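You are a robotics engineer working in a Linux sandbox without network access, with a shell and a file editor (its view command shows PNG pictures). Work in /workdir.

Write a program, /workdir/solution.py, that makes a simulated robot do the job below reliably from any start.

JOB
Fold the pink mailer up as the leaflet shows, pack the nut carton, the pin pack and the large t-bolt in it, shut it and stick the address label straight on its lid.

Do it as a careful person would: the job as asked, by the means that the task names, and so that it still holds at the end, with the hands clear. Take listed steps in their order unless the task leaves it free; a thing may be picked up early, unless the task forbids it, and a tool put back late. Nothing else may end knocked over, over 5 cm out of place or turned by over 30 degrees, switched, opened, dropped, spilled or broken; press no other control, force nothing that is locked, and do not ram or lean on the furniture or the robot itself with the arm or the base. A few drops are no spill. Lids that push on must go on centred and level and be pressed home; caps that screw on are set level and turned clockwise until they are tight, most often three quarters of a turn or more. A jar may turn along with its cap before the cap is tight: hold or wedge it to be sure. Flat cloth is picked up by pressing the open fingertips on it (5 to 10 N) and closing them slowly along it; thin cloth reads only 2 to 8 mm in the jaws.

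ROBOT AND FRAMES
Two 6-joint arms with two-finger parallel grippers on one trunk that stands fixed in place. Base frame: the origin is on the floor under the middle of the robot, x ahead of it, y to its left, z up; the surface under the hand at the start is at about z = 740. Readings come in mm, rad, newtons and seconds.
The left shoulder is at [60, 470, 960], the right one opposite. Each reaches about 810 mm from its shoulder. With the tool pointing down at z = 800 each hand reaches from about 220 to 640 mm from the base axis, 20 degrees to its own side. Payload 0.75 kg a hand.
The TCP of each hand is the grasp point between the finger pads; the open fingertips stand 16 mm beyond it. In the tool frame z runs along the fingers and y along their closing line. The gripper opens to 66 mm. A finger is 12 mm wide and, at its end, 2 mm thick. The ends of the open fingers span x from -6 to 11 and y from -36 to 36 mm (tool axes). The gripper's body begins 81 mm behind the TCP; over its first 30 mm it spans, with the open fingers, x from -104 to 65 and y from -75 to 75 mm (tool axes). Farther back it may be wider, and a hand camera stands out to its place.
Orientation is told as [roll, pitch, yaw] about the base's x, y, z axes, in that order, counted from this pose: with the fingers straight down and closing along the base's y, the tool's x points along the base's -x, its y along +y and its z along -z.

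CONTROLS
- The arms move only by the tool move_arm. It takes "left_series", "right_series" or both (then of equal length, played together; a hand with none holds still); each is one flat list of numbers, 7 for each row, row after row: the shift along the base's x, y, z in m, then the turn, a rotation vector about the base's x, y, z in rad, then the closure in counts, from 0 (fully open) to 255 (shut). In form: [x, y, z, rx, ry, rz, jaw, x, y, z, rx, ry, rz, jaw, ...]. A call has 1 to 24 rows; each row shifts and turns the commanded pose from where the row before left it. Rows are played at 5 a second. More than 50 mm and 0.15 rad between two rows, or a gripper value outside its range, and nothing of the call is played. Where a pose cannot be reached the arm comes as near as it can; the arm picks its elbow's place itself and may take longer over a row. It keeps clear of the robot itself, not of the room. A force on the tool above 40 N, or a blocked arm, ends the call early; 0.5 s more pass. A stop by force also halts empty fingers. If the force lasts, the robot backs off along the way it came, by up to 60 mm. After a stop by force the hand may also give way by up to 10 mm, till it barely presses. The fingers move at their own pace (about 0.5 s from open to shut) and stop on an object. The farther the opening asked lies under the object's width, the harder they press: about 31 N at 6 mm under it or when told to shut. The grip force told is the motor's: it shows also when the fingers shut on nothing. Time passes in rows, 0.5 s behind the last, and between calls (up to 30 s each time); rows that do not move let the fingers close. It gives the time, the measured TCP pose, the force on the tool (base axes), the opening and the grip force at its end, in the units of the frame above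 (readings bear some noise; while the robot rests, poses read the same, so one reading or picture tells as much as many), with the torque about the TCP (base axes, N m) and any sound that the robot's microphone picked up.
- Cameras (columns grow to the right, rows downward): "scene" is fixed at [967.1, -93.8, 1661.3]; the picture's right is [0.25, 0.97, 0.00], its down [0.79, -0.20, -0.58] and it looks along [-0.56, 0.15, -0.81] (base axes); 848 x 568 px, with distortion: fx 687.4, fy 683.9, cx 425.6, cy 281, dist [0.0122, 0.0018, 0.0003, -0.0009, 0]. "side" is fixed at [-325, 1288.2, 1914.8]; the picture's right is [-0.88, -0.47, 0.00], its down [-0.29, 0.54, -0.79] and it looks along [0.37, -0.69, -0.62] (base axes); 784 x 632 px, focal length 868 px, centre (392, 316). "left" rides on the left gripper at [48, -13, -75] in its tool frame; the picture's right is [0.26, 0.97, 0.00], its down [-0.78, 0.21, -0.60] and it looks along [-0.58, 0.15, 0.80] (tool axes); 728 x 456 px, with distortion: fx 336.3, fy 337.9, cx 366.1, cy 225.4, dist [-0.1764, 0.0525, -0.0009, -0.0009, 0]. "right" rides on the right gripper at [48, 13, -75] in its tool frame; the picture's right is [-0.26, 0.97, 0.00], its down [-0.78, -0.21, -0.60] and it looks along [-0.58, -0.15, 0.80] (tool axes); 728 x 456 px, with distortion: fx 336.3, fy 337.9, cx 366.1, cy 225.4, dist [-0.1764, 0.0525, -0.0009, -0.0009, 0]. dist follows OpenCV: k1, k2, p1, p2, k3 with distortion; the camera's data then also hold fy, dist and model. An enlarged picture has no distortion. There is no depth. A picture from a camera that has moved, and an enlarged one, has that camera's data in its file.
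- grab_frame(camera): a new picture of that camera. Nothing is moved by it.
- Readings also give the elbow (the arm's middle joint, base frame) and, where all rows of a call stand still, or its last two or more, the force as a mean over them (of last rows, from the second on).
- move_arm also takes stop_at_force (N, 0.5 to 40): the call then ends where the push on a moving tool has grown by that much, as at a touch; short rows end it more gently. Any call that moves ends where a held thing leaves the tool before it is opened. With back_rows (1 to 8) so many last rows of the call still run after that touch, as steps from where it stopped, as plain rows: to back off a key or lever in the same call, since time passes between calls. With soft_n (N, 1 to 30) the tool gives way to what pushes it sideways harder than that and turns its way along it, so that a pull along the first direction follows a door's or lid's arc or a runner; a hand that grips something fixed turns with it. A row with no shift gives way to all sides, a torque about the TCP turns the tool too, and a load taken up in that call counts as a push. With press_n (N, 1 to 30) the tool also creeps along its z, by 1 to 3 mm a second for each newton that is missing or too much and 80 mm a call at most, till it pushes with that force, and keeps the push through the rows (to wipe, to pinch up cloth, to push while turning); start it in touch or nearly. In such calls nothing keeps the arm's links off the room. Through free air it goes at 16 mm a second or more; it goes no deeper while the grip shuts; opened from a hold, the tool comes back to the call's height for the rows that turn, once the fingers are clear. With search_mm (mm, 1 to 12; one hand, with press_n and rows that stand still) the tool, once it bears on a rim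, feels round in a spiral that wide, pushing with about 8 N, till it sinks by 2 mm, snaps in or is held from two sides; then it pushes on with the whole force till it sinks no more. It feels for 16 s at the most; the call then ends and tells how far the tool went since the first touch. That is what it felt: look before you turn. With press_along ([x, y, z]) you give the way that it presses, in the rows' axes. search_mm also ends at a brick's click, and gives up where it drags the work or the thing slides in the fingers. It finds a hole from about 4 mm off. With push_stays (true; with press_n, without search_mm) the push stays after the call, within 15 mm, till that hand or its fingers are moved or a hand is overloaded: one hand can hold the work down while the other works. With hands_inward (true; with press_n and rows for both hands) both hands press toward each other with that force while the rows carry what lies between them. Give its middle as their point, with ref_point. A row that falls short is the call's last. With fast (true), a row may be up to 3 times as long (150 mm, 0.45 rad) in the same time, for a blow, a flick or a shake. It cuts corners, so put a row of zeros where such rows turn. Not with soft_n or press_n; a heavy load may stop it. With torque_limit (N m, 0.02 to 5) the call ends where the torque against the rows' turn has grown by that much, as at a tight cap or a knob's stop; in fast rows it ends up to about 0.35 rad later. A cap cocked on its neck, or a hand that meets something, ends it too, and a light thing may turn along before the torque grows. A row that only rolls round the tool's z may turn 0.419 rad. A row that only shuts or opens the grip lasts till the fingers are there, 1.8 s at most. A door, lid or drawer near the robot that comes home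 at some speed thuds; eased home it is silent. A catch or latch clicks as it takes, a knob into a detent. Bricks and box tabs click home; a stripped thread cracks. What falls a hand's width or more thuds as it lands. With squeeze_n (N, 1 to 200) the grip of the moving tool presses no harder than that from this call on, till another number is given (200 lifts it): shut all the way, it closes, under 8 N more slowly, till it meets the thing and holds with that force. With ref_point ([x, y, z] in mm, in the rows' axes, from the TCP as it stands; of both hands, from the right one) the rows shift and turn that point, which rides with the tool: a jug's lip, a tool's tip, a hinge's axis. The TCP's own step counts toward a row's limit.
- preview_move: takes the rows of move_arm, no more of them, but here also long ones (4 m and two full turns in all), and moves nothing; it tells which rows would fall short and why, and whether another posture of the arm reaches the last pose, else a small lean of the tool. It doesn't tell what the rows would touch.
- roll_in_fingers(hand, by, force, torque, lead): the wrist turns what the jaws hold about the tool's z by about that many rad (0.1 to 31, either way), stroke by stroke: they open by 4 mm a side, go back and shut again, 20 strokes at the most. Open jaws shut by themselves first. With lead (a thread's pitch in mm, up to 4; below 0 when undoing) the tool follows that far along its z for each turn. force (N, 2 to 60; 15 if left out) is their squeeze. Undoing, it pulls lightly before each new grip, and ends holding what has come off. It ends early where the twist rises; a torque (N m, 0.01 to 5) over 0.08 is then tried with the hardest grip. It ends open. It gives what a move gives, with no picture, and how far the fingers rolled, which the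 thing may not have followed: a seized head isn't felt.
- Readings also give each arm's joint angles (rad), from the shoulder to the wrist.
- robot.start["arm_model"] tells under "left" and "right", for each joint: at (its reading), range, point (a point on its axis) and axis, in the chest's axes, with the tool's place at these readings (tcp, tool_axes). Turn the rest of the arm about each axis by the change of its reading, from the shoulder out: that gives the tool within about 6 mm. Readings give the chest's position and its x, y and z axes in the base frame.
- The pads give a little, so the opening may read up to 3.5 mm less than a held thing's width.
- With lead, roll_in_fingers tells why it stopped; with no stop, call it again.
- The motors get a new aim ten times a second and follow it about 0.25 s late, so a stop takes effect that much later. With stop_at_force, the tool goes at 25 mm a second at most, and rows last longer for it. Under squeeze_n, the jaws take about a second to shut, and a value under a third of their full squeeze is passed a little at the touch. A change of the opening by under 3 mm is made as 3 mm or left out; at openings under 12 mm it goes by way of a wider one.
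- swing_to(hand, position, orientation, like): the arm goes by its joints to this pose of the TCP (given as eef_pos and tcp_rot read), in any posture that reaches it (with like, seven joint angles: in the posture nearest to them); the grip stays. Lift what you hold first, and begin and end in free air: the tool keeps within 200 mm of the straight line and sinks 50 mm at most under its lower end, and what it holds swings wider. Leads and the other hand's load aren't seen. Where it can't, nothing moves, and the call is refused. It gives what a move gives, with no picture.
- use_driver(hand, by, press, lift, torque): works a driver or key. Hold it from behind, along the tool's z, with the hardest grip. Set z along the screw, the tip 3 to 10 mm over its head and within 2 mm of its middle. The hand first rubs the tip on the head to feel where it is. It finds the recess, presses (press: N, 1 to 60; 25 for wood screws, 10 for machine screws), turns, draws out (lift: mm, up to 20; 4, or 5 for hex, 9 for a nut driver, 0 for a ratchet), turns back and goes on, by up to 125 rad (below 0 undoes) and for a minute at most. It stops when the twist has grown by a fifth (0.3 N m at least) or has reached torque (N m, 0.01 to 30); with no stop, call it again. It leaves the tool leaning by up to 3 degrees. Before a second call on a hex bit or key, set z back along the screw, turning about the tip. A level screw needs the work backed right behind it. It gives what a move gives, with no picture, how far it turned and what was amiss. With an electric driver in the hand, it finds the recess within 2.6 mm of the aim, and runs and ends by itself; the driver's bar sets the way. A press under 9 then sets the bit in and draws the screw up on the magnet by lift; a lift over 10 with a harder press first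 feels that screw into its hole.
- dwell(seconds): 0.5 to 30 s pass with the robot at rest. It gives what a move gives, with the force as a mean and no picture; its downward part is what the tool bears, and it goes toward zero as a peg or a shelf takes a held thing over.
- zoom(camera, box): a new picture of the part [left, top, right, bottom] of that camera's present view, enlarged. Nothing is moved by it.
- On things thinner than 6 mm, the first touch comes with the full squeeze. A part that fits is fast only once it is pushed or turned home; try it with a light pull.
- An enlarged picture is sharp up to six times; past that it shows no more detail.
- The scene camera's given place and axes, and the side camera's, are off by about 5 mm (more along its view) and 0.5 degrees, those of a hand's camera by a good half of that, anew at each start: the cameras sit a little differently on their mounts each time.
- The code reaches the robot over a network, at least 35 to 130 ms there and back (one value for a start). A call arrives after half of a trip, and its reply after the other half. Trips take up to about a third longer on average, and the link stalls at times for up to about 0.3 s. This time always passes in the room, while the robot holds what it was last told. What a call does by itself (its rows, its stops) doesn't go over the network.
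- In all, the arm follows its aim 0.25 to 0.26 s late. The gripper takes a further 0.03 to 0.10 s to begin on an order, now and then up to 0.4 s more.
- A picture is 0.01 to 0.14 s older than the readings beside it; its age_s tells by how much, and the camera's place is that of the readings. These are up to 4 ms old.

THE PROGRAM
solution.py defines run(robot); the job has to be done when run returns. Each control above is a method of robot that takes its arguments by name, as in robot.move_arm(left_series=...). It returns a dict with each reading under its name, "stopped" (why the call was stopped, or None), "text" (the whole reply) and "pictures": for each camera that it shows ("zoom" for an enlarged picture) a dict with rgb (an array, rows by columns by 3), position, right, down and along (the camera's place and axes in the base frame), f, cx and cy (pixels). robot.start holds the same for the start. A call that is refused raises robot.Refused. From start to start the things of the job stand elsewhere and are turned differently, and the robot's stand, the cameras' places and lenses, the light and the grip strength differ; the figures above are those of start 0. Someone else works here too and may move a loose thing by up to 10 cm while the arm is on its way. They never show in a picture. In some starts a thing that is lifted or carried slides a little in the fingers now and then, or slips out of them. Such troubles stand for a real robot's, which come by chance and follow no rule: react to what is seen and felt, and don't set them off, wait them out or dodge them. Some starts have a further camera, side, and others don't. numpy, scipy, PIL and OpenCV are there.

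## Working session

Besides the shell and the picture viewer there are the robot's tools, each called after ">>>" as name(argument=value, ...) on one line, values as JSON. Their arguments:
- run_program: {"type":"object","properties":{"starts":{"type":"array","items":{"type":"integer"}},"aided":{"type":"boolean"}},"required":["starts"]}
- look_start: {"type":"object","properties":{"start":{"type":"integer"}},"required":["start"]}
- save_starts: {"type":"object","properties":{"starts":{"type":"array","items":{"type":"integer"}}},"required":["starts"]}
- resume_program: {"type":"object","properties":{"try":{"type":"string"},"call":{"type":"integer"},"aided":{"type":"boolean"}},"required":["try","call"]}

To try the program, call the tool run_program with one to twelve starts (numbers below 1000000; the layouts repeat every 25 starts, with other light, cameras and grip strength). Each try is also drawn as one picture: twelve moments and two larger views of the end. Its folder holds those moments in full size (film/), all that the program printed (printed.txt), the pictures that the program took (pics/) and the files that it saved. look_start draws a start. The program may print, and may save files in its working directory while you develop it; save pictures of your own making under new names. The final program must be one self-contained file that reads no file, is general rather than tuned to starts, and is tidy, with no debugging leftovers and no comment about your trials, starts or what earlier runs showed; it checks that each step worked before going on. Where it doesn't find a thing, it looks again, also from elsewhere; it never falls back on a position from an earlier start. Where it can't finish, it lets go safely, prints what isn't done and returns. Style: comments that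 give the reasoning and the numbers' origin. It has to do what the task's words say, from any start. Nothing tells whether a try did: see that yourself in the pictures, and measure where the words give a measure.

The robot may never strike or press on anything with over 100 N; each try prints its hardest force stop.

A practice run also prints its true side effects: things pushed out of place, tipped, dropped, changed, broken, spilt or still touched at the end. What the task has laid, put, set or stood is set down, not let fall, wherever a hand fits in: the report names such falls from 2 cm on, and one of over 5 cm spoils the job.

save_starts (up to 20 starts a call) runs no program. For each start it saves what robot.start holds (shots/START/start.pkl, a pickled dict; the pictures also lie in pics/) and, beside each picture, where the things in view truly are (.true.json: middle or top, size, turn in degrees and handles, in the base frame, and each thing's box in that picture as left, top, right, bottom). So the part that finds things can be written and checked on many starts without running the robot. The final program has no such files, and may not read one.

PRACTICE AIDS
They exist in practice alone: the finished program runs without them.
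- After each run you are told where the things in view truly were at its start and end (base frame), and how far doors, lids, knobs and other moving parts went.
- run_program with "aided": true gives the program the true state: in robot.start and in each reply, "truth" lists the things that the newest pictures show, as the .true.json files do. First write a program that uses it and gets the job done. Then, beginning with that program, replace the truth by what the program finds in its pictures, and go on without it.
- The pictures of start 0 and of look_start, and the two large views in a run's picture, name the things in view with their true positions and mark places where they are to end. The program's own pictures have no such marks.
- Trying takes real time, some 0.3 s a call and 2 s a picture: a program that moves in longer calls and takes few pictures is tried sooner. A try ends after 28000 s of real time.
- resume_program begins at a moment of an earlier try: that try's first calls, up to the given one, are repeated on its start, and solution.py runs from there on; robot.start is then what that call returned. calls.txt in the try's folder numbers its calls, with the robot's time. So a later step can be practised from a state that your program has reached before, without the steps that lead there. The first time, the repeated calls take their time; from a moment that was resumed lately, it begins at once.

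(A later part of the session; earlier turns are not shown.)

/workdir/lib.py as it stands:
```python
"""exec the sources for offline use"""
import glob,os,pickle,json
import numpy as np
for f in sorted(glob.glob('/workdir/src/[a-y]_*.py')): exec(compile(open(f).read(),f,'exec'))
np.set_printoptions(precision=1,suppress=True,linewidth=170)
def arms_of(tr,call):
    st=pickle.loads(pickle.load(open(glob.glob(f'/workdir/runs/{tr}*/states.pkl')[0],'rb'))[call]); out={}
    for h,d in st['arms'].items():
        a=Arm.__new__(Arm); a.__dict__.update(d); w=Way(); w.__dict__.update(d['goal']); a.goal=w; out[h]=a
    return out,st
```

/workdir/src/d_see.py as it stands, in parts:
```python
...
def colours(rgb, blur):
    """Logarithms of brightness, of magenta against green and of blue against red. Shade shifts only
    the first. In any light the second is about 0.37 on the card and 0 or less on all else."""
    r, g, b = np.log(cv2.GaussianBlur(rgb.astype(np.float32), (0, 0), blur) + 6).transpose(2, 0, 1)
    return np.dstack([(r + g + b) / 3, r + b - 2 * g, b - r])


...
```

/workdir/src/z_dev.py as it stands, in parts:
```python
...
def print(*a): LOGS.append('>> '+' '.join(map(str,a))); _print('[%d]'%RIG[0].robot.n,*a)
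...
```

View /workdir/v/a.png

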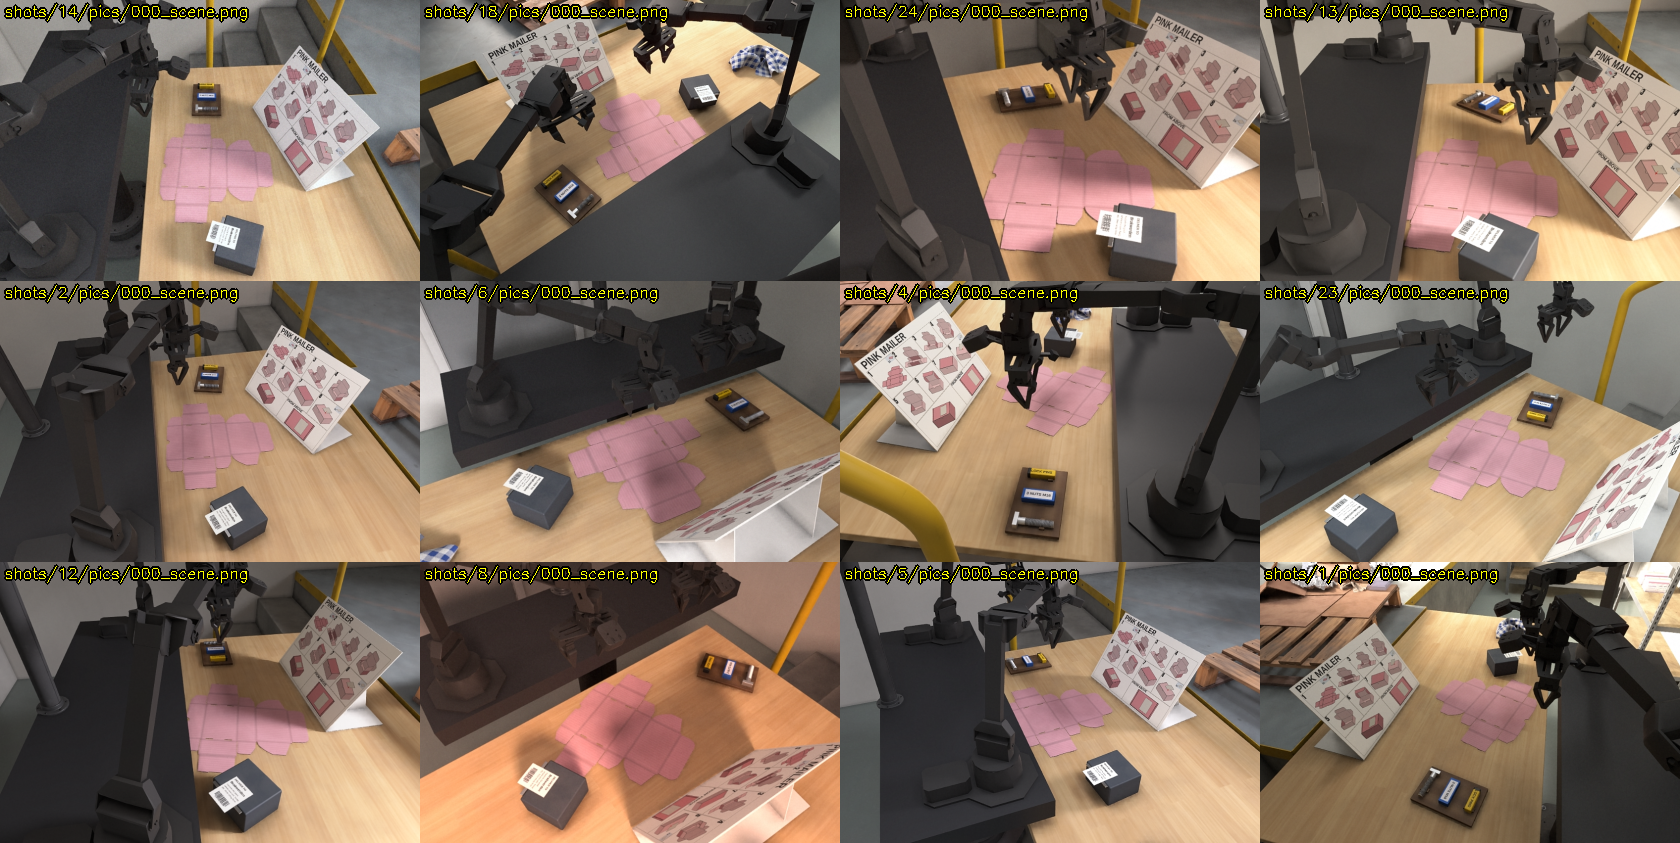

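```bash
cd /workdir; cat > /tmp/c.py <<'E'
from lib import *
out=[]
for f in ['058_start0/pics/579_left','058_start0/pics/586_zoom','058_start0/pics/585_zoom']:
    rgb=cv2.imread(f'runs/{f}.png')[...,::-1]; c=colours(rgb,1.0)
    row=[rgb]+[np.repeat(np.clip((c[...,k]-lo)/(hi-lo)*255,0,255).astype('u1')[...,None],3,2) for k,lo,hi in((1,-.4,.8),(2,-.8,.8))]
    out.append(np.hstack([cv2.resize(r,(560,350)) for r in row]))
    if 'left' in f:
        for n,(x,y) in dict(floor=(370,60),bolt=(400,50),bolt2=(380,130),head=(362,176),blue=(487,70),white=(470,120),yellow=(550,130),yel2=(570,80),grey=(515,188),wall=(640,170)).items(): print(n,np.round(c[y-2:y+3,x-2:x+3].mean((0,1)),2).tolist())
cv2.imwrite('v/a.png',np.vstack(out)[...,::-1])
E
rm -f v/a.png; python3 /tmp/c.py; for s in 1 7; do echo "=== $s"; sed -n '/form the box/,$p' runs/058_start$s/log.txt | grep -v "plan \|snap_tabs" | cut -c1-200 | head -44; done
```

```text
floor [3.6700000762939453, 0.38999998569488525, -0.3199999928474426]
bolt [4.389999866485596, 0.10000000149011612, -0.009999999776482582]
bolt2 [4.25, 0.10000000149011612, 0.009999999776482582]
head [4.840000152587891, 0.07999999821186066, -0.07999999821186066]
blue [4.929999828338623, 0.03999999910593033, -0.029999999329447746]
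white [4.710000038146973, 0.07000000029802322, -0.07000000029802322]
yellow [4.289999961853027, -0.4399999976158142, -0.800000011920929]
yel2 [4.380000114440918, -0.949999988079071, -1.4500000476837158]
grey [4.070000171661377, 0.009999999776482582, -0.05999999865889549]
wall [4.099999904632568, 0.5, -0.6200000047683716]
=== 1
 455 == form the box 1
 472  947s seen (402.3 -62.3 -11.3) true (400 -60 -11) t0 back=87/87 lbe=99/95 sh [0.92, 0.86]
 486  982s seen (402.9 -65.6 -11.2) true (400 -61 -11) t0 back=91/91 lbe=99/95 lo=37/? li=16/? sh [0.86, 0.84]
 495     roll_side 1865 true (400 -62 -11) t0 li=21 rfe=93 ri=17 l dP [-0.9  0.1  0.1] F [-0. -0.  2.] op 40.0
 497     roll_side 1868 true (400 -62 -11) t0 lfe=93 lbe=95 lt=70 li=75 rfe=93 l dP [ 2.7  0.6 -2.3] F [2. 0. 7.] op 16.2
 499     roll_side 1869 true (400 -62 -11) t0 lfe=93 lbe=95 lt=70 li=85 rfe=93 l dP [5.2 1.8 1.2] F [-4. 10.  5.] op 20.2
 533     roll_side 1873 true (397 -64 -9) t0 lfe=86 lo=69 lt=40 li=73 rfe=93 l dP [-1.5 -7.2  4.6] F [ 4. -9.  0.] op 45.0
 535     roll_side 1875 true (397 -64 -9) t0 lo=51 lt=40 li=71 rfe=93 l dP [ 1.9 -3.1 -1. ] F [-0. -1. -4.] op 44.3
 540 1068s seen (399.0 -68.2 -9.0) true (397 -64 -9) t0 back=91/92 lbe=99/89 lo=52/? li=66/? sh [0.9, 0.87]
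 547     roll_side 1865 true (397 -64 -9) t0 lo=51 lt=40 li=72 rfe=93 l dP [0.  1.3 1.1] F [1. 0. 2.] op 46.1
   ! call 550 stopped in row 10 (left hand): the held thing left the tool; the commanded pose is now the measured one
 553     roll_side 1868 true (397 -64 -9) t0 lt=48 li=102 rfe=93 l dP [-0.4  3.  -3.3] F [-1.  4. -3.] op 14.8
 555     roll_side 1869 true (397 -64 -9) t0 lt=51 li=102 rfe=93 l dP [ 0.8  1.6 -0.6] F [-5.  9.  4.] op 22.0
 589     roll_side 1873 true (395 -67 -7) t0 lfe=86 lo=61 lt=40 li=75 rfe=93 l dP [-3.2 -6.2  5.5] F [ 4. -8.  1.] op 44.6
 591     roll_side 1875 true (395 -67 -7) t0 lfe=86 lt=40 li=72 rfe=93 l dP [ 0.8 -1.5  0.1] F [ 0.  0. -3.] op 43.9
 596 1147s seen (396.8 -68.5 -8.0) true (395 -67 -7) t0 back=91/92 lbe=99/89 lo=51/? li=76/? sh [0.89, 0.84]
 605     roll_side 1865 true (395 -67 -7) t0 lo=47 lt=40 li=76 rfe=93 l dP [-3.3  0.5 -1.3] F [-0. -1.  3.] op 46.4
 609     roll_side 1868 true (395 -67 -7) t0 lo=85 lt=37 li=97 rfe=93 l dP [4.6 2.  3.3] F [0. 1. 9.] op 15.1
 611     roll_side 1869 true (395 -67 -8) t0 lt=30 li=114 rfe=93 l dP [ 3.2 -1.   6.3] F [-5.  8.  9.] op 23.0
 645     roll_side 1873 true (395 -68 -7) t0 lo=82 lt=46 li=75 rfe=93 l dP [-0.7 -3.8  3.7] F [ 4. -7. -1.] op 44.3
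 647     roll_side 1875 true (395 -68 -7) t0 lt=39 li=73 lw=2 rfe=93 l dP [ 1.9 -3.2  0.8] F [ 0. -1. -2.] op 43.9
 652 1234s seen (397.9 -70.5 -7.4) true (395 -68 -7) t0 back=88/92 lid=0/-5 lbe=99/89 lo=51/? li=74/? sh [0.9, 0.86]
 661     roll_side 1865 true (395 -67 -7) t0 lo=51 lt=40 li=76 rfe=93 l dP [-3.4  0.4 -1.6] F [ 0. -2.  3.] op 46.4
   ! call 663 stopped in row 9 (left hand): the held thing left the tool; the commanded pose is now the measured one
 666     roll_side 1868 true (395 -68 -7) t0 lt=19 li=122 rfe=93 l dP [3.8 2.6 1. ] F [2. 2. 9.] op 13.3
 668     roll_side 1869 true (395 -68 -7) t0 lt=24 li=121 rfe=93 l dP [ 0.2 -0.7  4.5] F [-6. 11. 10.] op 23.8
 702     roll_side 1873 true (393 -69 -6) t0 lfe=86 lo=63 lt=39 li=75 rfe=93 l dP [-3.7 -7.3  5.4] F [ 3. -7.  0.] op 44.6
 704     roll_side 1875 true (393 -69 -6) t0 lfe=86 lt=39 li=74 lw=1 rfe=93 l dP [-0.4 -1.2  0.1] F [ 1. -1. -4.] op 43.9
 709 1323s seen (395.3 -70.6 -6.1) true (393 -69 -6) t0 back=88/92 lid=0/-6 lbe=99/89 lo=51/? li=63/? sh [0.9, 0.83]
 717     roll_side 1865 true (393 -69 -6) t0 lo=51 lt=39 li=74 rfe=93 l dP [-1.6  0.2 -0.4] F [ 0. -0.  3.] op 46.4
   ! call 720 stopped in row 12 (left hand): the held thing left the tool; the commanded pose is now the measured one
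 722     roll_side 1868 true (393 -69 -6) t0 lo=86 lt=36 li=99 rfe=93 l dP [4.3 2.  2. ] F [-3.  7.  8.] op 15.8
 724     roll_side 1869 true (394 -71 -6) t0 lt=34 li=109 rfe=93 l dP [ 4.4 -1.6  9.2] F [-6. 10. 12.] op 22.3
 758     roll_side 1873 true (390 -68 -5) t0 lfe=86 lo=62 lt=39 li=75 rfe=93 l dP [-3.  -5.5  5. ] F [ 4. -7.  0.] op 45.0
 760     roll_side 1875 true (390 -68 -5) t0 lfe=86 lt=39 li=74 lw=2 rfe=93 l dP [ 0.6 -2.  -0.2] F [ 1. -2. -4.] op 44.3
 765 1410s seen (391.8 -69.8 -4.8) true (390 -68 -5) t0 back=87/91 lid=0/-6 lbe=99/89 lo=50/? li=64/? sh [0.89, 0.82]
 772     roll_side 1865 true (393 -70 -5) t0 lo=51 lt=39 li=74 rfe=93 l dP [-1.1  2.1 -1.1] F [ 0. -2.  2.] op 46.4
 775     roll_side 1868 true (392 -69 -5) t0 lt=49 li=103 rfe=93 l dP [-1.4  1.1 -4.3] F [ 1. -2.  3.] op 15.1
 777     roll_side 1869 true (393 -72 -5) t0 lt=51 li=102 rfe=93 rbe=93 l dP [-1.7 -3.2  0.2] F [-4.  5.  3.] op 21.6
 811     roll_side 1873 true (390 -69 -4) t0 lfe=84 lo=60 lt=39 li=75 rfe=93 rbe=93 l dP [-1.  -6.5  6.8] F [ 4. -7. -0.] op 45.0
 813     roll_side 1875 true (390 -69 -4) t0 lfe=84 lt=39 li=74 lw=2 rfe=93 rbe=93 l dP [ 3.2 -3.8  1.5] F [ 0. -0. -4.] op 44.3
 818 1488s seen (391.3 -71.0 -3.9) true (390 -69 -4) t0 back=86/90 lid=0/-6 lbe=99/89 lo=50/? li=64/? sh [0.88, 0.82]
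>> form the box: the left side does not close
>> Giving up: the mailer does not look as it should. Not done: lift the front, form the box, pack the nut carton, pack the pin pack, pack the large t-bolt, fold the flap, fold the left wing, fold the 
=== 7
 450 == form the box 1
 468  868s seen (380.7 -7.5 -5.2) true (381 -9 -5) t0 back=88/88 lfe=96/92 lbe=93/89 rbe=96/89 sh [0.94, 0.82]
 483  908s seen (380.7 -4.9 -4.9) true (380 -8 -5) t0 back=91/91 lfe=96/92 lbe=93/87 rbe=96/89 ro=1/? ri=18/? sh [0.93, 0.82]
 497  947s seen (381.3 -6.2 -4.7) true (380 -8 -4) t0 back=92/92 lfe=96/92 lbe=93/87 rbe=96/89 ro=36/? ri=25/? sh [0.88, 0.8]
 506     roll_side 1865 true (380 -8 -4) t0 lbe=87 li=16 ri=22 r dP [ 1.1  1.9 -0.1] F [1. 2. 2.] op 39.9
 510     roll_side 1868 true (380 -8 -4) t0 lbe=87 rfe=93 rbe=93 rt=70 ri=84 r dP [ 1.  -1.1 -3.8] F [2. 2. 5.] op 14.3
 512     roll_side 1869 true (380 -8 -4) t0 lbe=87 rbe=93 rt=71 ri=83 r dP [ 0.4 -0.7 -1.4] F [-4. -7.  3.] op 21.7
 546     roll_side 1873 true (377 -9 -5) t0 rfe=85 ro=59 rt=43 ri=71 r dP [-0.6  4.   5.4] F [3. 7. 0.] op 44.8
 548     roll_side 1875 true (377 -9 -5) t0 rfe=85 rt=42 ri=68 r dP [ 2.3  0.6 -0.6] F [-1.  1. -4.] op 44.4
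 553 1034s seen (378.6 -7.0 -5.7) true (377 -9 -5) t0 back=91/91 lfe=96/92 lbe=93/87 rbe=96/89 ro=50/? ri=61/? sh [0.93, 0.79]
 560     roll_side 1865 true (377 -9 -5) t0 rfe=86 ro=50 rt=43 ri=72 r dP [-1.1 -1.3 -2. ] F [1. 1. 2.] op 45.8
 564     roll_side 1868 true (377 -8 -6) t0 ro=85 rt=40 ri=95 r dP [ 1.  -2.2  0.5] F [-2. -3. 12.] op 16.1
 566     roll_side 1869 true (377 -8 -6) t0 rt=50 ri=103 r dP [-0.9  0.3 -1.8] F [-4. -6.  3.] op 21.7
 600     roll_side 1873 true (375 -8 -6) t0 ro=59 rt=42 ri=73 r dP [-1.7  5.7  4.8] F [ 4.  6. -1.] op 44.1
 602     roll_side 1875 true (375 -8 -6) t0 li=16 rt=42 ri=70 rw=4 r dP [-1.8  3.2  1.5] F [ 0.  0. -4.] op 43.8
 607 1109s seen (375.6 -6.1 -6.1) true (375 -8 -6) t0 back=86/91 lid=0/-9 lfe=96/92 lbe=93/88 rbe=96/88 ro=50/? ri=63/? sh [0.87, 0.77]
 614     roll_side 1865 true (375 -8 -6) t0 ro=51 rt=42 ri=71 r dP [-1.9 -0.8 -1.2] F [-1.  0.  2.] op 46.2
   ! call 617 stopped in row 10 (right hand): the held thing left the tool; the commanded pose is now the measured one
 620     roll_side 1868 true (376 -8 -6) t0 ro=86 rt=31 ri=104 r dP [ 6.  -2.5  1.4] F [ 4. -1.  7.] op 15.4
 622     roll_side 1869 true (376 -7 -6) t0 rt=15 ri=132 r dP [1.9 1.3 1.6] F [-2. -6.  8.] op 22.4
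 656     roll_side 1873 true (375 -8 -6) t0 ro=58 rt=40 ri=75 r dP [-1.2  4.3  4.9] F [ 4.  6. -0.] op 44.4
 658     roll_side 1875 true (375 -8 -6) t0 rt=40 ri=73 rw=2 r dP [-0.1  1.6 -2. ] F [-0. -0. -4.] op 44.1
 663 1189s seen (375.1 -6.2 -6.3) true (375 -8 -6) t0 back=87/91 lid=0/-7 lfe=96/92 lbe=93/87 rbe=96/88 ro=50/? ri=64/? sh [0.88, 0.78]
 670     roll_side 1865 true (375 -8 -6) t0 ro=51 rt=40 ri=73 r dP [-1.6 -3.6 -1.3] F [0. 2. 3.] op 45.5
   ! call 673 stopped in row 10 (right hand): the held thing left the tool; the commanded pose is now the measured one
 676     roll_side 1868 true (376 -7 -6) t0 lbe=86 ro=86 rt=32 ri=103 r dP [ 5.5 -2.3  1.4] F [ 2. -3. 10.] op 15.4
 678     roll_side 1869 true (376 -7 -6) t0 lbe=87 rt=21 ri=121 r dP [ 5.8 -0.2  9.4] F [ -6. -13.  18.] op 21.0
 712     roll_side 1873 true (372 -7 -7) t0 lbe=86 ro=56 rt=40 ri=75 r dP [-1.3  3.4  5.2] F [ 3.  6. -1.] op 44.4
 714     roll_side 1875 true (372 -7 -7) t0 lbe=86 li=16 rt=40 ri=73 rw=2 r dP [0.7 3.5 0.7] F [-0.  0. -4.] op 44.1
 719 1268s seen (372.3 -5.5 -6.2) true (372 -7 -7) t0 back=87/91 lid=0/-8 lfe=96/91 lbe=93/86 rbe=96/88 ro=50/? ri=66/? sh [0.89, 0.79]
 726     roll_side 1865 true (373 -7 -6) t0 lbe=86 ro=51 rt=40 ri=72 r dP [-0.5 -2.1  1.2] F [2. 3. 4.] op 45.8
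 729     roll_side 1868 true (373 -5 -7) t0 lbe=87 ro=86 rt=37 ri=100 r dP [2.1 0.  1.5] F [-3. -4. 14.] op 14.7
 731     roll_side 1869 true (373 -5 -7) t0 rt=38 ri=111 r dP [4.6 1.5 5.5] F [ -3. -10.  10.] op 20.3
 765     roll_side 1873 true (371 -7 -7) t0 lbe=86 ro=60 rt=40 ri=75 r dP [1.1 7.3 4.5] F [3. 7. 1.] op 44.8
 767     roll_side 1875 true (371 -7 -7) t0 lbe=87 li=16 rt=40 ri=73 rw=3 r dP [ 1.7  3.7 -0.4] F [ 0.  0. -5.] op 44.4
 772 1344s seen (371.7 -5.8 -6.9) true (371 -7 -7) t0 back=85/91 lid=0/-9 lfe=96/91 lbe=93/87 rbe=96/88 ro=50/? ri=64/? sh [0.86, 0.78]
>> form the box: the right side does not close
>> Giving up: the mailer does not look as it should. Not done: form the box, pack the nut carton, pack the pin pack, pack the large t-bolt, fold the flap, fold the left wing, fold the right wing, lowe
```

View /workdir/v/a.png

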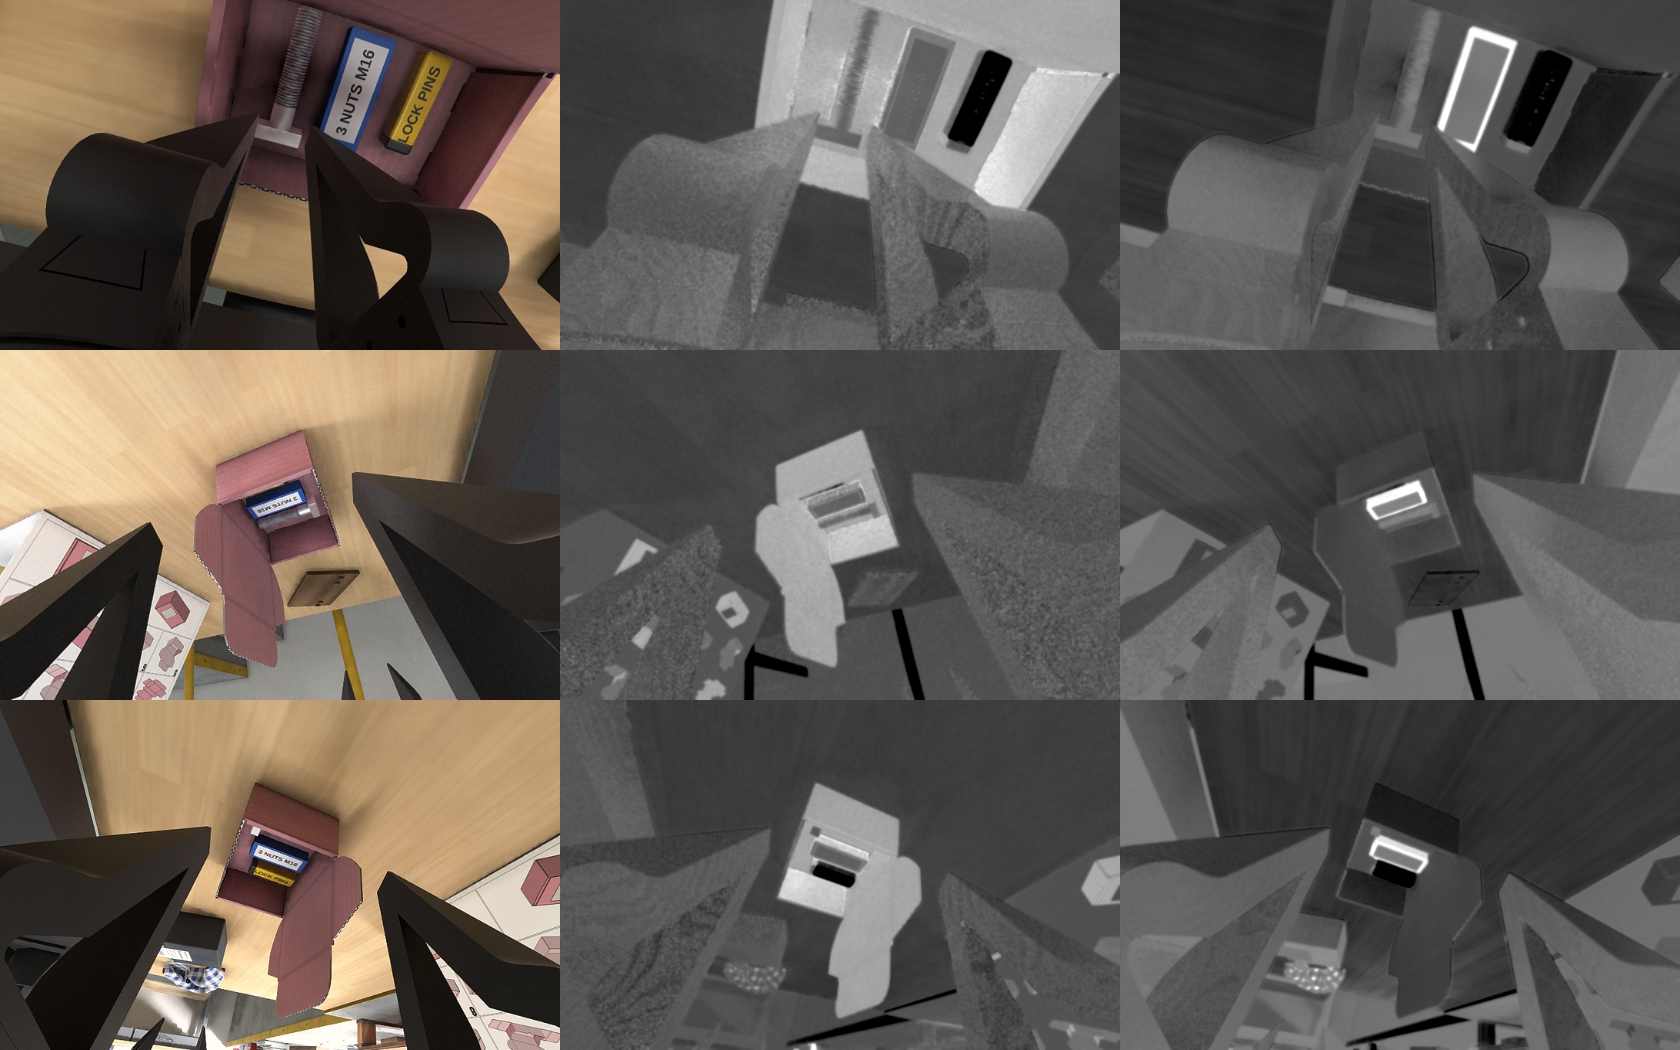

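```bash
cd /workdir; for s in 0 2 3 4 5 6; do echo "=== $s"; sed -n '/form the box/,/pack the nut/p' runs/058_start$s/log.txt | grep -v "plan \|roll_side 1865\|roll_side 187[35]" | sed 's/true ([-0-9 ]*) t0//; s/     / /' | cut -c1-150 | awk '/snap_tabs/{n++; if(n>5) next} /roll_side/{n=0} {print}' | head -36; done
```

```text
=== 0
 349 == form the box 1
 367  716s seen (402.8 25.5 -0.5)  back=86/86 lfe=97/93 lbe=97/88 rbe=97/90 sh [0.94, 0.83]
 382  757s seen (401.8 28.5 0.2)  back=86/86 lfe=97/91 lbe=97/87 rbe=97/90 ro=46/? ri=22/? sh [0.9, 0.8]
   ! call 393 stopped in row 19 (right hand): the held thing left the tool; the commanded pose is now the measured one
 396 roll_side 1868  lbe=87 rfe=93 rt=101 ri=38 r dP [ 0.3 -0.1 -1.6] F [ 4.  5. -3.] op 15.0
 398 roll_side 1869  lbe=87 rt=103 ri=47 r dP [0.1 0.3 0.6] F [-6. -8.  5.] op 21.8
 400 snap_tabs 1932  rt=93 ri=72 r dP [0.4 3.1 1.9] F [ 7. 12. -4.] op 12.7
 402 snap_tabs 1941  lbe=86 rt=94 ri=71 r dP [-0.7 -0.5 -0. ] F [ 4.  7. -1.] op 19.9
 404 snap_tabs 1932  rt=71 ri=108 r dP [1.3 0.8 2.1] F [ 6.  9. -2.] op 5.3
 406 snap_tabs 1935  lbe=86 rt=73 ri=106 r dP [ 2.  -0.6  0.5] F [5. 7. 0.] op 5.7
   ! call 407 heard: click, click
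 408 snap_tabs 1936  lbe=86 r dP [ 1.9 -0.1 -2.3] F [ 3.  3. 16.] op 6.0
 419  826s seen (403.2 27.1 0.7)  lfe=97/90 sh [0.96, 0.92]
 432  861s seen (401.6 28.1 0.4)  back=88/88 lfe=97/90 lo=39/? li=12/? sh [0.9, 0.85]
 440 roll_side 1868  lt=100 li=47 l dP [ 0.9 -0.7 -2.7] F [ 3. -2.  5.] op 15.9
 442 roll_side 1869  lt=100 li=53 l dP [-1.  -2.8 -3.1] F [-4.  6.  3.] op 22.2
 444 snap_tabs 1932  lt=73 li=107 l dP [ 0.9 -1.1  0.5] F [ 3. -7. -3.] op 5.3
 446 snap_tabs 1935  lt=75 li=105 l dP [ 0.5 -1.3  3.6] F [-3.  1. 13.] op 5.8
   ! call 447 heard: click, click
 448 snap_tabs 1936  l dP [ 0.9 -1.3 -5.3] F [ 1. -3. 15.] op 6.0
 450 snap_tabs 1938  l dP [-1.1  0.  -5.3] F [ 5. -9.  2.] op 5.2
 462  909s seen (399.5 28.2 0.1)  lid=0/? sh [0.93, 0.95]
  PLACE [400.  28.] 0 edge 160.0 cpu 51
 462 == pack the nut carton 1
=== 2
 343 == form the box 1
 361  720s seen (379.2 -45.3 -6.9)  back=86/86 rfe=97/91 rbe=97/87 sh [0.94, 0.89]
 375  759s seen (380.5 -47.8 -7.0)  back=83/83 lo=40/? li=22/? rfe=97/92 rbe=97/88 sh [0.88, 0.87]
 387 roll_side 1868  lfe=93 li=57 l dP [ 1.3 -0.3 -2.3] F [ 1. -0.  6.] op 15.2
 389 roll_side 1869  li=65 l dP [ 2.9 -0.  -1.8] F [-4.  8.  3.] op 20.4
 391 snap_tabs 1932  lt=73 li=106 l dP [ 2.8 -0.7 -0.2] F [ 4. -8. -3.] op 5.5
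 393 snap_tabs 1935  lt=72 li=107 l dP [ 2.8 -0.7  2.9] F [-2.  3.  9.] op 5.7
   ! call 394 heard: click, click
 395 snap_tabs 1936  l dP [ 3.9 -0.5 -1.9] F [ 0. -1. 19.] op 6.0
 397 snap_tabs 1938  l dP [ 3.  -0.5 -2.1] F [ 6. -8.  5.] op 5.2
 406  823s seen (378.9 -45.0 -7.4)  back=90/85 rfe=97/91 sh [0.93, 0.88]
 420  862s seen (379.6 -42.9 -7.4)  back=85/85 rfe=97/91 ro=38/? ri=22/? sh [0.93, 0.89]
   ! call 426 stopped in row 20 (right hand): the held thing left the tool; the commanded pose is now the measured one
 429 roll_side 1868  rt=99 ri=49 r dP [ 0.3 -1.4 -3.6] F [ 6.  4. -4.] op 15.3
 431 roll_side 1869  rt=101 ri=52 r dP [ 1.9 -0.6 -1.6] F [-4. -6.  4.] op 23.0
 433 snap_tabs 1932 true (381 -40 -8) t1 ri=77 r dP [2.1 3.2 3.3] F [ 5.  8. -3.] op 12.6
 435 snap_tabs 1941  ri=77 r dP [-0.5 -0.6 -1.6] F [1. 3. 3.] op 20.8
 437 snap_tabs 1932  rt=72 ri=108 r dP [-0.2  0.8  1. ] F [ 5.  8. -4.] op 5.3
 439 snap_tabs 1935  rt=74 ri=105 r dP [0.1 0.1 1.2] F [-1.  0.  0.] op 5.7
   ! call 440 heard: click, click
 441 snap_tabs 1936  r dP [ 1.  -0.5 -1.5] F [-0.  0. 19.] op 6.1
 456  920s seen (375.6 -42.9 -7.3)  lid=-1/? sh [0.95, 0.94]
  PLACE [376. -43.] -7 edge 157.5 cpu 53
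 456 == pack the nut carton 1
=== 3
 372 == form the box 1
 390  738s seen (403.6 -14.8 3.8)  back=86/86 rbe=95/89 sh [0.93, 0.86]
 408  788s seen (404.3 -15.2 3.9)  back=89/88 lo=49/? li=20/? rbe=95/87 sh [0.9, 0.84]
 420 roll_side 1868  lfe=94 lbe=93 lt=103 li=38 rfe=94 l dP [ 1.8 -0.3 -1.1] F [ 2. -2.  6.] op 14.7
 422 roll_side 1869  lfe=94 lbe=93 lt=103 li=47 rfe=94 l dP [ 1.9 -1.1  2.1] F [-5.  7.  4.] op 21.8
 424 snap_tabs 1932  lt=74 li=106 rfe=94 l dP [ 1.4 -1.2  2.1] F [ 4. -6. -3.] op 5.5
 426 snap_tabs 1935  lt=81 li=98 rfe=94 l dP [ 1.9 -1.2  2.4] F [ 0. -2. 12.] op 5.7
   ! call 427 heard: click, click
 428 snap_tabs 1936  rfe=94 l dP [ 1.7 -1.  -1.8] F [-0. -1. 18.] op 5.9
 430 snap_tabs 1938  rfe=94 l dP [ 0.   0.2 -2.4] F [ 6. -9.  3.] op 5.3
 439  848s seen (402.3 -14.1 3.7)  sh [0.93, 0.89]
 452  882s seen (402.7 -11.9 3.4)  back=89/89 ro=5/? ri=18/? sh [0.97, 0.9]
 465  916s seen (404.7 -11.3 4.0)  back=89/89 ro=50/? ri=17/? sh [0.9, 0.87]
 473 roll_side 1868  rbe=92 rt=102 ri=43 r dP [-0.7  0.  -3.2] F [2. 2. 6.] op 15.0
 475 roll_side 1869  rt=102 ri=48 r dP [ 0.8  0.9 -2.1] F [-3. -3.  3.] op 22.7
 477 snap_tabs 1932 true (398 -12 4) t1 ri=75 r dP [1.5 4.  1.8] F [ 5.  8. -3.] op 12.3
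 479 snap_tabs 1941  ri=71 r dP [0.4 1.  1.8] F [ 3.  5. -2.] op 20.7
 481 snap_tabs 1932  rt=71 ri=108 r dP [4.9 1.9 3.3] F [ 5.  7. -3.] op 5.3
 483 snap_tabs 1935  rt=74 ri=105 r dP [2.  0.2 1.2] F [ 5.  6. -0.] op 5.7
   ! call 484 heard: click, click
 485 snap_tabs 1936  r dP [ 1.6  0.1 -1.7] F [ 2.  2. 18.] op 6.2
 499  970s seen (405.0 -9.3 3.8)  lid=0/? sh [0.87, 0.96]
  PLACE [405.  -9.] 4 edge 152.5 cpu 48
 499 == pack the nut carton 1
=== 4
 398 == form the box 1
 416  840s seen (389.8 -8.4 -5.1)  back=85/85 lfe=101/97 lbe=98/89 rbe=97/81 sh [0.93, 0.83]
 431  881s seen (388.6 -4.0 -5.5)  back=84/84 lfe=101/96 lbe=98/89 rbe=97/85 ro=33/? ri=24/? sh [0.9, 0.81]
   ! call 441 stopped in row 22 (right hand): the held thing left the tool; the commanded pose is now the measured one
 443 roll_side 1868  lfe=96 rt=95 ri=43 r dP [-0.5 -0.1 -0.9] F [ 3.  3. -2.] op 15.3
 445 roll_side 1869  lfe=96 rt=96 ri=55 r dP [-0.4  1.1 -1. ] F [-4. -6.  3.] op 22.6
 447 snap_tabs 1932  lfe=96 rt=78 ri=102 r dP [ 0.6 -0.   1. ] F [ 5.  7. -4.] op 5.5
   ! call 448 heard: click, click
 449 snap_tabs 1935  lfe=96 r dP [ 1.  -0.7  2.8] F [-2. -1. 11.] op 5.8
 451 snap_tabs 1936  lfe=96 r dP [ 1.   0.1 -3.1] F [-0. -0. 19.] op 6.1
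 453 snap_tabs 1938  lfe=96 r dP [ 0.3 -1.3 -4.1] F [5. 5. 3.] op 5.2
 462  947s seen (386.6 -7.2 -6.2)  back=90/85 lfe=101/96 sh [0.92, 0.87]
 475  983s seen (384.6 -9.0 -6.4)  back=85/85 lfe=101/96 lo=39/? li=13/? sh [0.88, 0.86]
   ! call 482 stopped in row 21 (left hand): the held thing left the tool; the commanded pose is now the measured one
 484 roll_side 1868  lt=99 li=46 l dP [-1.9  1.9 -1.7] F [ 5. -5. -2.] op 14.5
 486 roll_side 1869  lt=102 li=49 l dP [ 0.9 -0.7 -1.1] F [-3.  5.  2.] op 22.9
 488 snap_tabs 1932 true (378 -11 -6) t1 lt=86 li=82 l dP [ 0.2 -2.5  3.2] F [ 4. -8. -3.] op 11.7
 490 snap_tabs 1941  li=76 l dP [ 0.2 -0.1  0.1] F [-0. -1.  3.] op 19.6
 492 snap_tabs 1932  lt=75 li=105 l dP [ 1.9 -0.5  1.9] F [ 5. -8. -4.] op 5.2
 494 snap_tabs 1935  lt=75 li=104 l dP [-0.3  0.6 -1.2] F [ 5. -7.  0.] op 5.7
   ! call 495 heard: click, click
 496 snap_tabs 1936  l dP [ 0.  -0.1 -1.5] F [-1.  2. 19.] op 6.1
 510 1040s seen (388.6 -0.8 -5.1)  lid=-1/? sh [0.93, 0.93]
  PLACE [389.  -1.] -5 edge 140.0 cpu 42
 510 == pack the nut carton 1
=== 5
 488 == form the box 1
 505 1001s seen (379.5 -52.0 -12.5)  back=84/84 lbe=97/93 rbe=93/87 sh [0.94, 0.89]
 519 1036s seen (378.4 -56.7 -13.4) true (381 -52 -13) t1 back=82/82 lbe=97/93 lo=32/? li=22/? rbe=93/87 sh [0.93, 0.9]
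 532 1070s seen (377.2 -56.6 -13.8)  back=81/81 lbe=97/93 lo=48/? li=20/? rbe=93/86 sh [0.9, 0.9]
   ! call 541 stopped in row 20 (left hand): the held thing left the tool; the commanded pose is now the measured one
   ! call 542 stopped in row 3 (left hand): the held thing left the tool; the commanded pose is now the measured one
 545 roll_side 1868  lfe=98 lt=79 li=50 rbe=86 l dP [ 2.3 -0.4  1.3] F [2. 1. 6.] op 15.4
 547 roll_side 1869  lfe=95 lt=75 li=75 rbe=86 l dP [ 0.3 -1.8  0.7] F [-3.  7.  4.] op 23.0
 549 snap_tabs 1932  lt=73 li=106 rbe=86 l dP [ 0.9 -1.5  0.9] F [  6. -10.  -4.] op 5.4
 551 snap_tabs 1935  lt=72 li=107 rbe=86 l dP [-1.4 -1.1  0.8] F [-2.  1.  8.] op 5.7
 553 snap_tabs 1936  lt=75 li=105 rbe=86 l dP [ 1.  -1.4  0.5] F [-1.  1. 19.] op 6.2
 555 snap_tabs 1941  lt=70 li=102 rbe=86 l dP [ 1.3  0.3 -0.5] F [-1. -0.  3.] op 20.0
 557 snap_tabs 1932  lt=69 li=110 rbe=87 l dP [-2.6 -1.5 -3.3] F [  5. -10.  -1.] op 5.1
 588 1146s seen (375.5 -57.1 -12.9)  back=82/82 lo=73/? li=-35/105 rbe=93/87 sh [0.91, 0.86]
 598 roll_side 1868  lt=61 li=97 rbe=87 l dP [-4.6  1.9 -6.8] F [-1.  1.  3.] op 14.6
 600 roll_side 1869  lt=61 rbe=87 l dP [-0.6 -1.6 -0.3] F [-4.  7.  3.] op 21.9
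 602 snap_tabs 1932  lt=70 li=109 l dP [-0.1 -2.2 -0.2] F [ 5. -9. -0.] op 5.4
 604 snap_tabs 1935  lt=71 li=109 l dP [-0.5 -1.9  1.6] F [-1. -1.  7.] op 5.7
   ! call 605 heard: click, click
 606 snap_tabs 1936  li=92 rbe=87 l dP [-0.2 -2.7  1.4] F [-0. -1. 21.] op 6.2
 608 snap_tabs 1938  li=92 l dP [-0.2 -2.5  0.9] F [-1. -0. 15.] op 5.4
 617 1199s seen (376.3 -56.3 -13.4)  back=90/84 sh [0.92, 0.9]
 631 1238s seen (375.8 -54.2 -13.5)  back=85/85 ro=35/? ri=23/? sh [0.92, 0.92]
 639 roll_side 1868  rfe=94 rbe=93 rt=97 ri=45 r dP [ 1.8 -0.6 -2.4] F [2. 0. 7.] op 15.4
 641 roll_side 1869  rt=101 ri=54 r dP [ 2.7 -1.6 -1.4] F [-4. -7.  4.] op 20.0
 643 snap_tabs 1932 true (379 -51 -13) t1 rt=82 r dP [3.8 1.8 2.1] F [ 5.  6. -2.] op 10.5
 645 snap_tabs 1941  rt=83 ri=84 r dP [ 1.8 -0.9  0.5] F [3. 3. 0.] op 20.5
 647 snap_tabs 1932  rt=71 ri=108 r dP [3.3 1.1 0.6] F [ 5.  6. -3.] op 5.1
 649 snap_tabs 1935  rt=72 ri=107 r dP [ 2.7  1.3 -0.2] F [ 6.  7. -0.] op 5.7
   ! call 650 heard: click, click
 651 snap_tabs 1936  r dP [ 1.4  0.9 -1.2] F [ 1.  1. 20.] op 6.2
 665 1292s seen (374.4 -57.8 -13.7)  lid=0/? sh [0.95, 0.93]
  PLACE [374. -58.] -14 edge 171.8069564466251 cpu 67
 665 == pack the nut carton 1
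=== 6
 399 == form the box 1
 417  843s seen (389.5 -14.4 -8.8)  back=85/87 lid=0/-4 lbe=97/89 rbe=94/90 sh [0.96, 0.88]
 431  882s seen (389.5 -12.6 -8.7)  back=89/91 lid=0/-4 lbe=97/88 rbe=94/90 ro=36/? ri=23/? sh [0.92, 0.84]
 443 roll_side 1868  lfe=97 rfe=93 rbe=94 rt=70 ri=80 r dP [ 2.6 -1.1 -4. ] F [2. 1. 6.] op 15.6
 445 roll_side 1869  lfe=97 rfe=93 rbe=94 rt=70 ri=87 r dP [ 2.6 -0.9 -2.9] F [-5. -9.  5.] op 20.1
 447 snap_tabs 1932  lfe=97 rt=73 ri=106 r dP [ 3.4  2.  -3.2] F [ 6.  9. -5.] op 5.4
 449 snap_tabs 1935  lfe=97 rt=70 ri=109 r dP [2.6 2.4 1.1] F [ 3.  6. -0.] op 5.4
 451 snap_tabs 1936  lfe=97 rt=73 ri=106 r dP [ 2.   1.7 -0.4] F [-0.  1. 20.] op 6.1
 453 snap_tabs 1941  lfe=97 rt=73 ri=105 r dP [-1.  -2.5 -2.8] F [-1. -1.  2.] op 19.7
 455 snap_tabs 1932  lfe=97 rt=71 ri=108 r dP [ 1.9  2.4 -3. ] F [ 6. 10. -1.] op 5.1
 486  972s seen (388.1 -11.8 -9.3)  back=88/92 lid=0/-5 lbe=97/88 rbe=94/89 ro=51/? ri=62/? sh [0.95, 0.82]
   ! call 494 stopped in row 11 (right hand): the held thing left the tool; the commanded pose is now the measured one
 496 roll_side 1868  lfe=97 ro=86 rt=40 ri=97 r dP [ 2.7 -1.1  2.5] F [-4. -8. 10.] op 14.6
 498 roll_side 1869  lfe=97 rt=54 ri=104 r dP [-1.2  0.9 -2. ] F [-4. -6.  2.] op 21.4
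 500 snap_tabs 1932  lfe=97 rt=64 ri=115 r dP [-0.4  1.7 -1.1] F [ 5.  8. -0.] op 5.1
 502 snap_tabs 1935  lfe=97 rt=64 ri=115 r dP [-1.1  1.2  1.5] F [0. 1. 6.] op 5.4
 504 snap_tabs 1936  lfe=97 rt=71 ri=108 r dP [-0.2  1.4 -1. ] F [-1.  0. 19.] op 6.1
 506 snap_tabs 1941  lfe=97 rt=67 ri=107 r dP [-0.9 -2.4 -1.6] F [ 5.  7. -3.] op 19.7
 508 snap_tabs 1932  lfe=97 rt=65 ri=114 r dP [-1.9 -0.8 -1.6] F [ 5.  8. -5.] op 5.8
   ! call 519 heard: click, click
 531 1040s seen (388.5 -11.9 -10.0)  lid=0/-5 sh [0.95, 0.91]
 544 1074s seen (387.8 -11.1 -9.9)  back=88/91 lid=0/-5 lo=2/? li=20/? sh [0.95, 0.9]
 557 1109s seen (388.6 -12.4 -9.9)  back=87/91 lid=0/-5 lo=37/? li=16/? sh [0.94, 0.89]
   ! call 564 stopped in row 22 (left hand): the held thing left the tool; the commanded pose is now the measured one
 566 roll_side 1868 true (385 -14 -9) t1 lt=98 li=40 l dP [-1.1 -0.1 -0.5] F [-2.  2. -1.] op 15.3
 568 roll_side 1869  lt=102 li=50 l dP [ 0.2  0.2 -0.5] F [-2.  4.  6.] op 20.7
 570 snap_tabs 1932 true (386 -14 -10) t1 lt=93 li=72 l dP [ 1.2 -2.3  2.7] F [ 3. -6. -2.] op 12.9
 572 snap_tabs 1941  lt=96 li=68 l dP [-1.5  1.6 -2.9] F [ 1. -3.  3.] op 20.1
 574 snap_tabs 1932  lt=74 li=106 l dP [0.6 0.9 1.7] F [ 3. -5. -3.] op 5.4
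 576 snap_tabs 1935  lt=74 li=105 l dP [0.2 0.6 0.5] F [-3.  3.  3.] op 5.8
   ! call 577 heard: click, click
 578 snap_tabs 1936  l dP [1.8 0.2 0.8] F [-3.  5. 21.] op 6.1
 592 1166s seen (387.1 -9.2 -9.5)  lid=-3/? sh [0.93, 0.93]
  PLACE [387.  -9.] -9 edge 165.0 cpu 44
 592 == pack the nut carton 1
```

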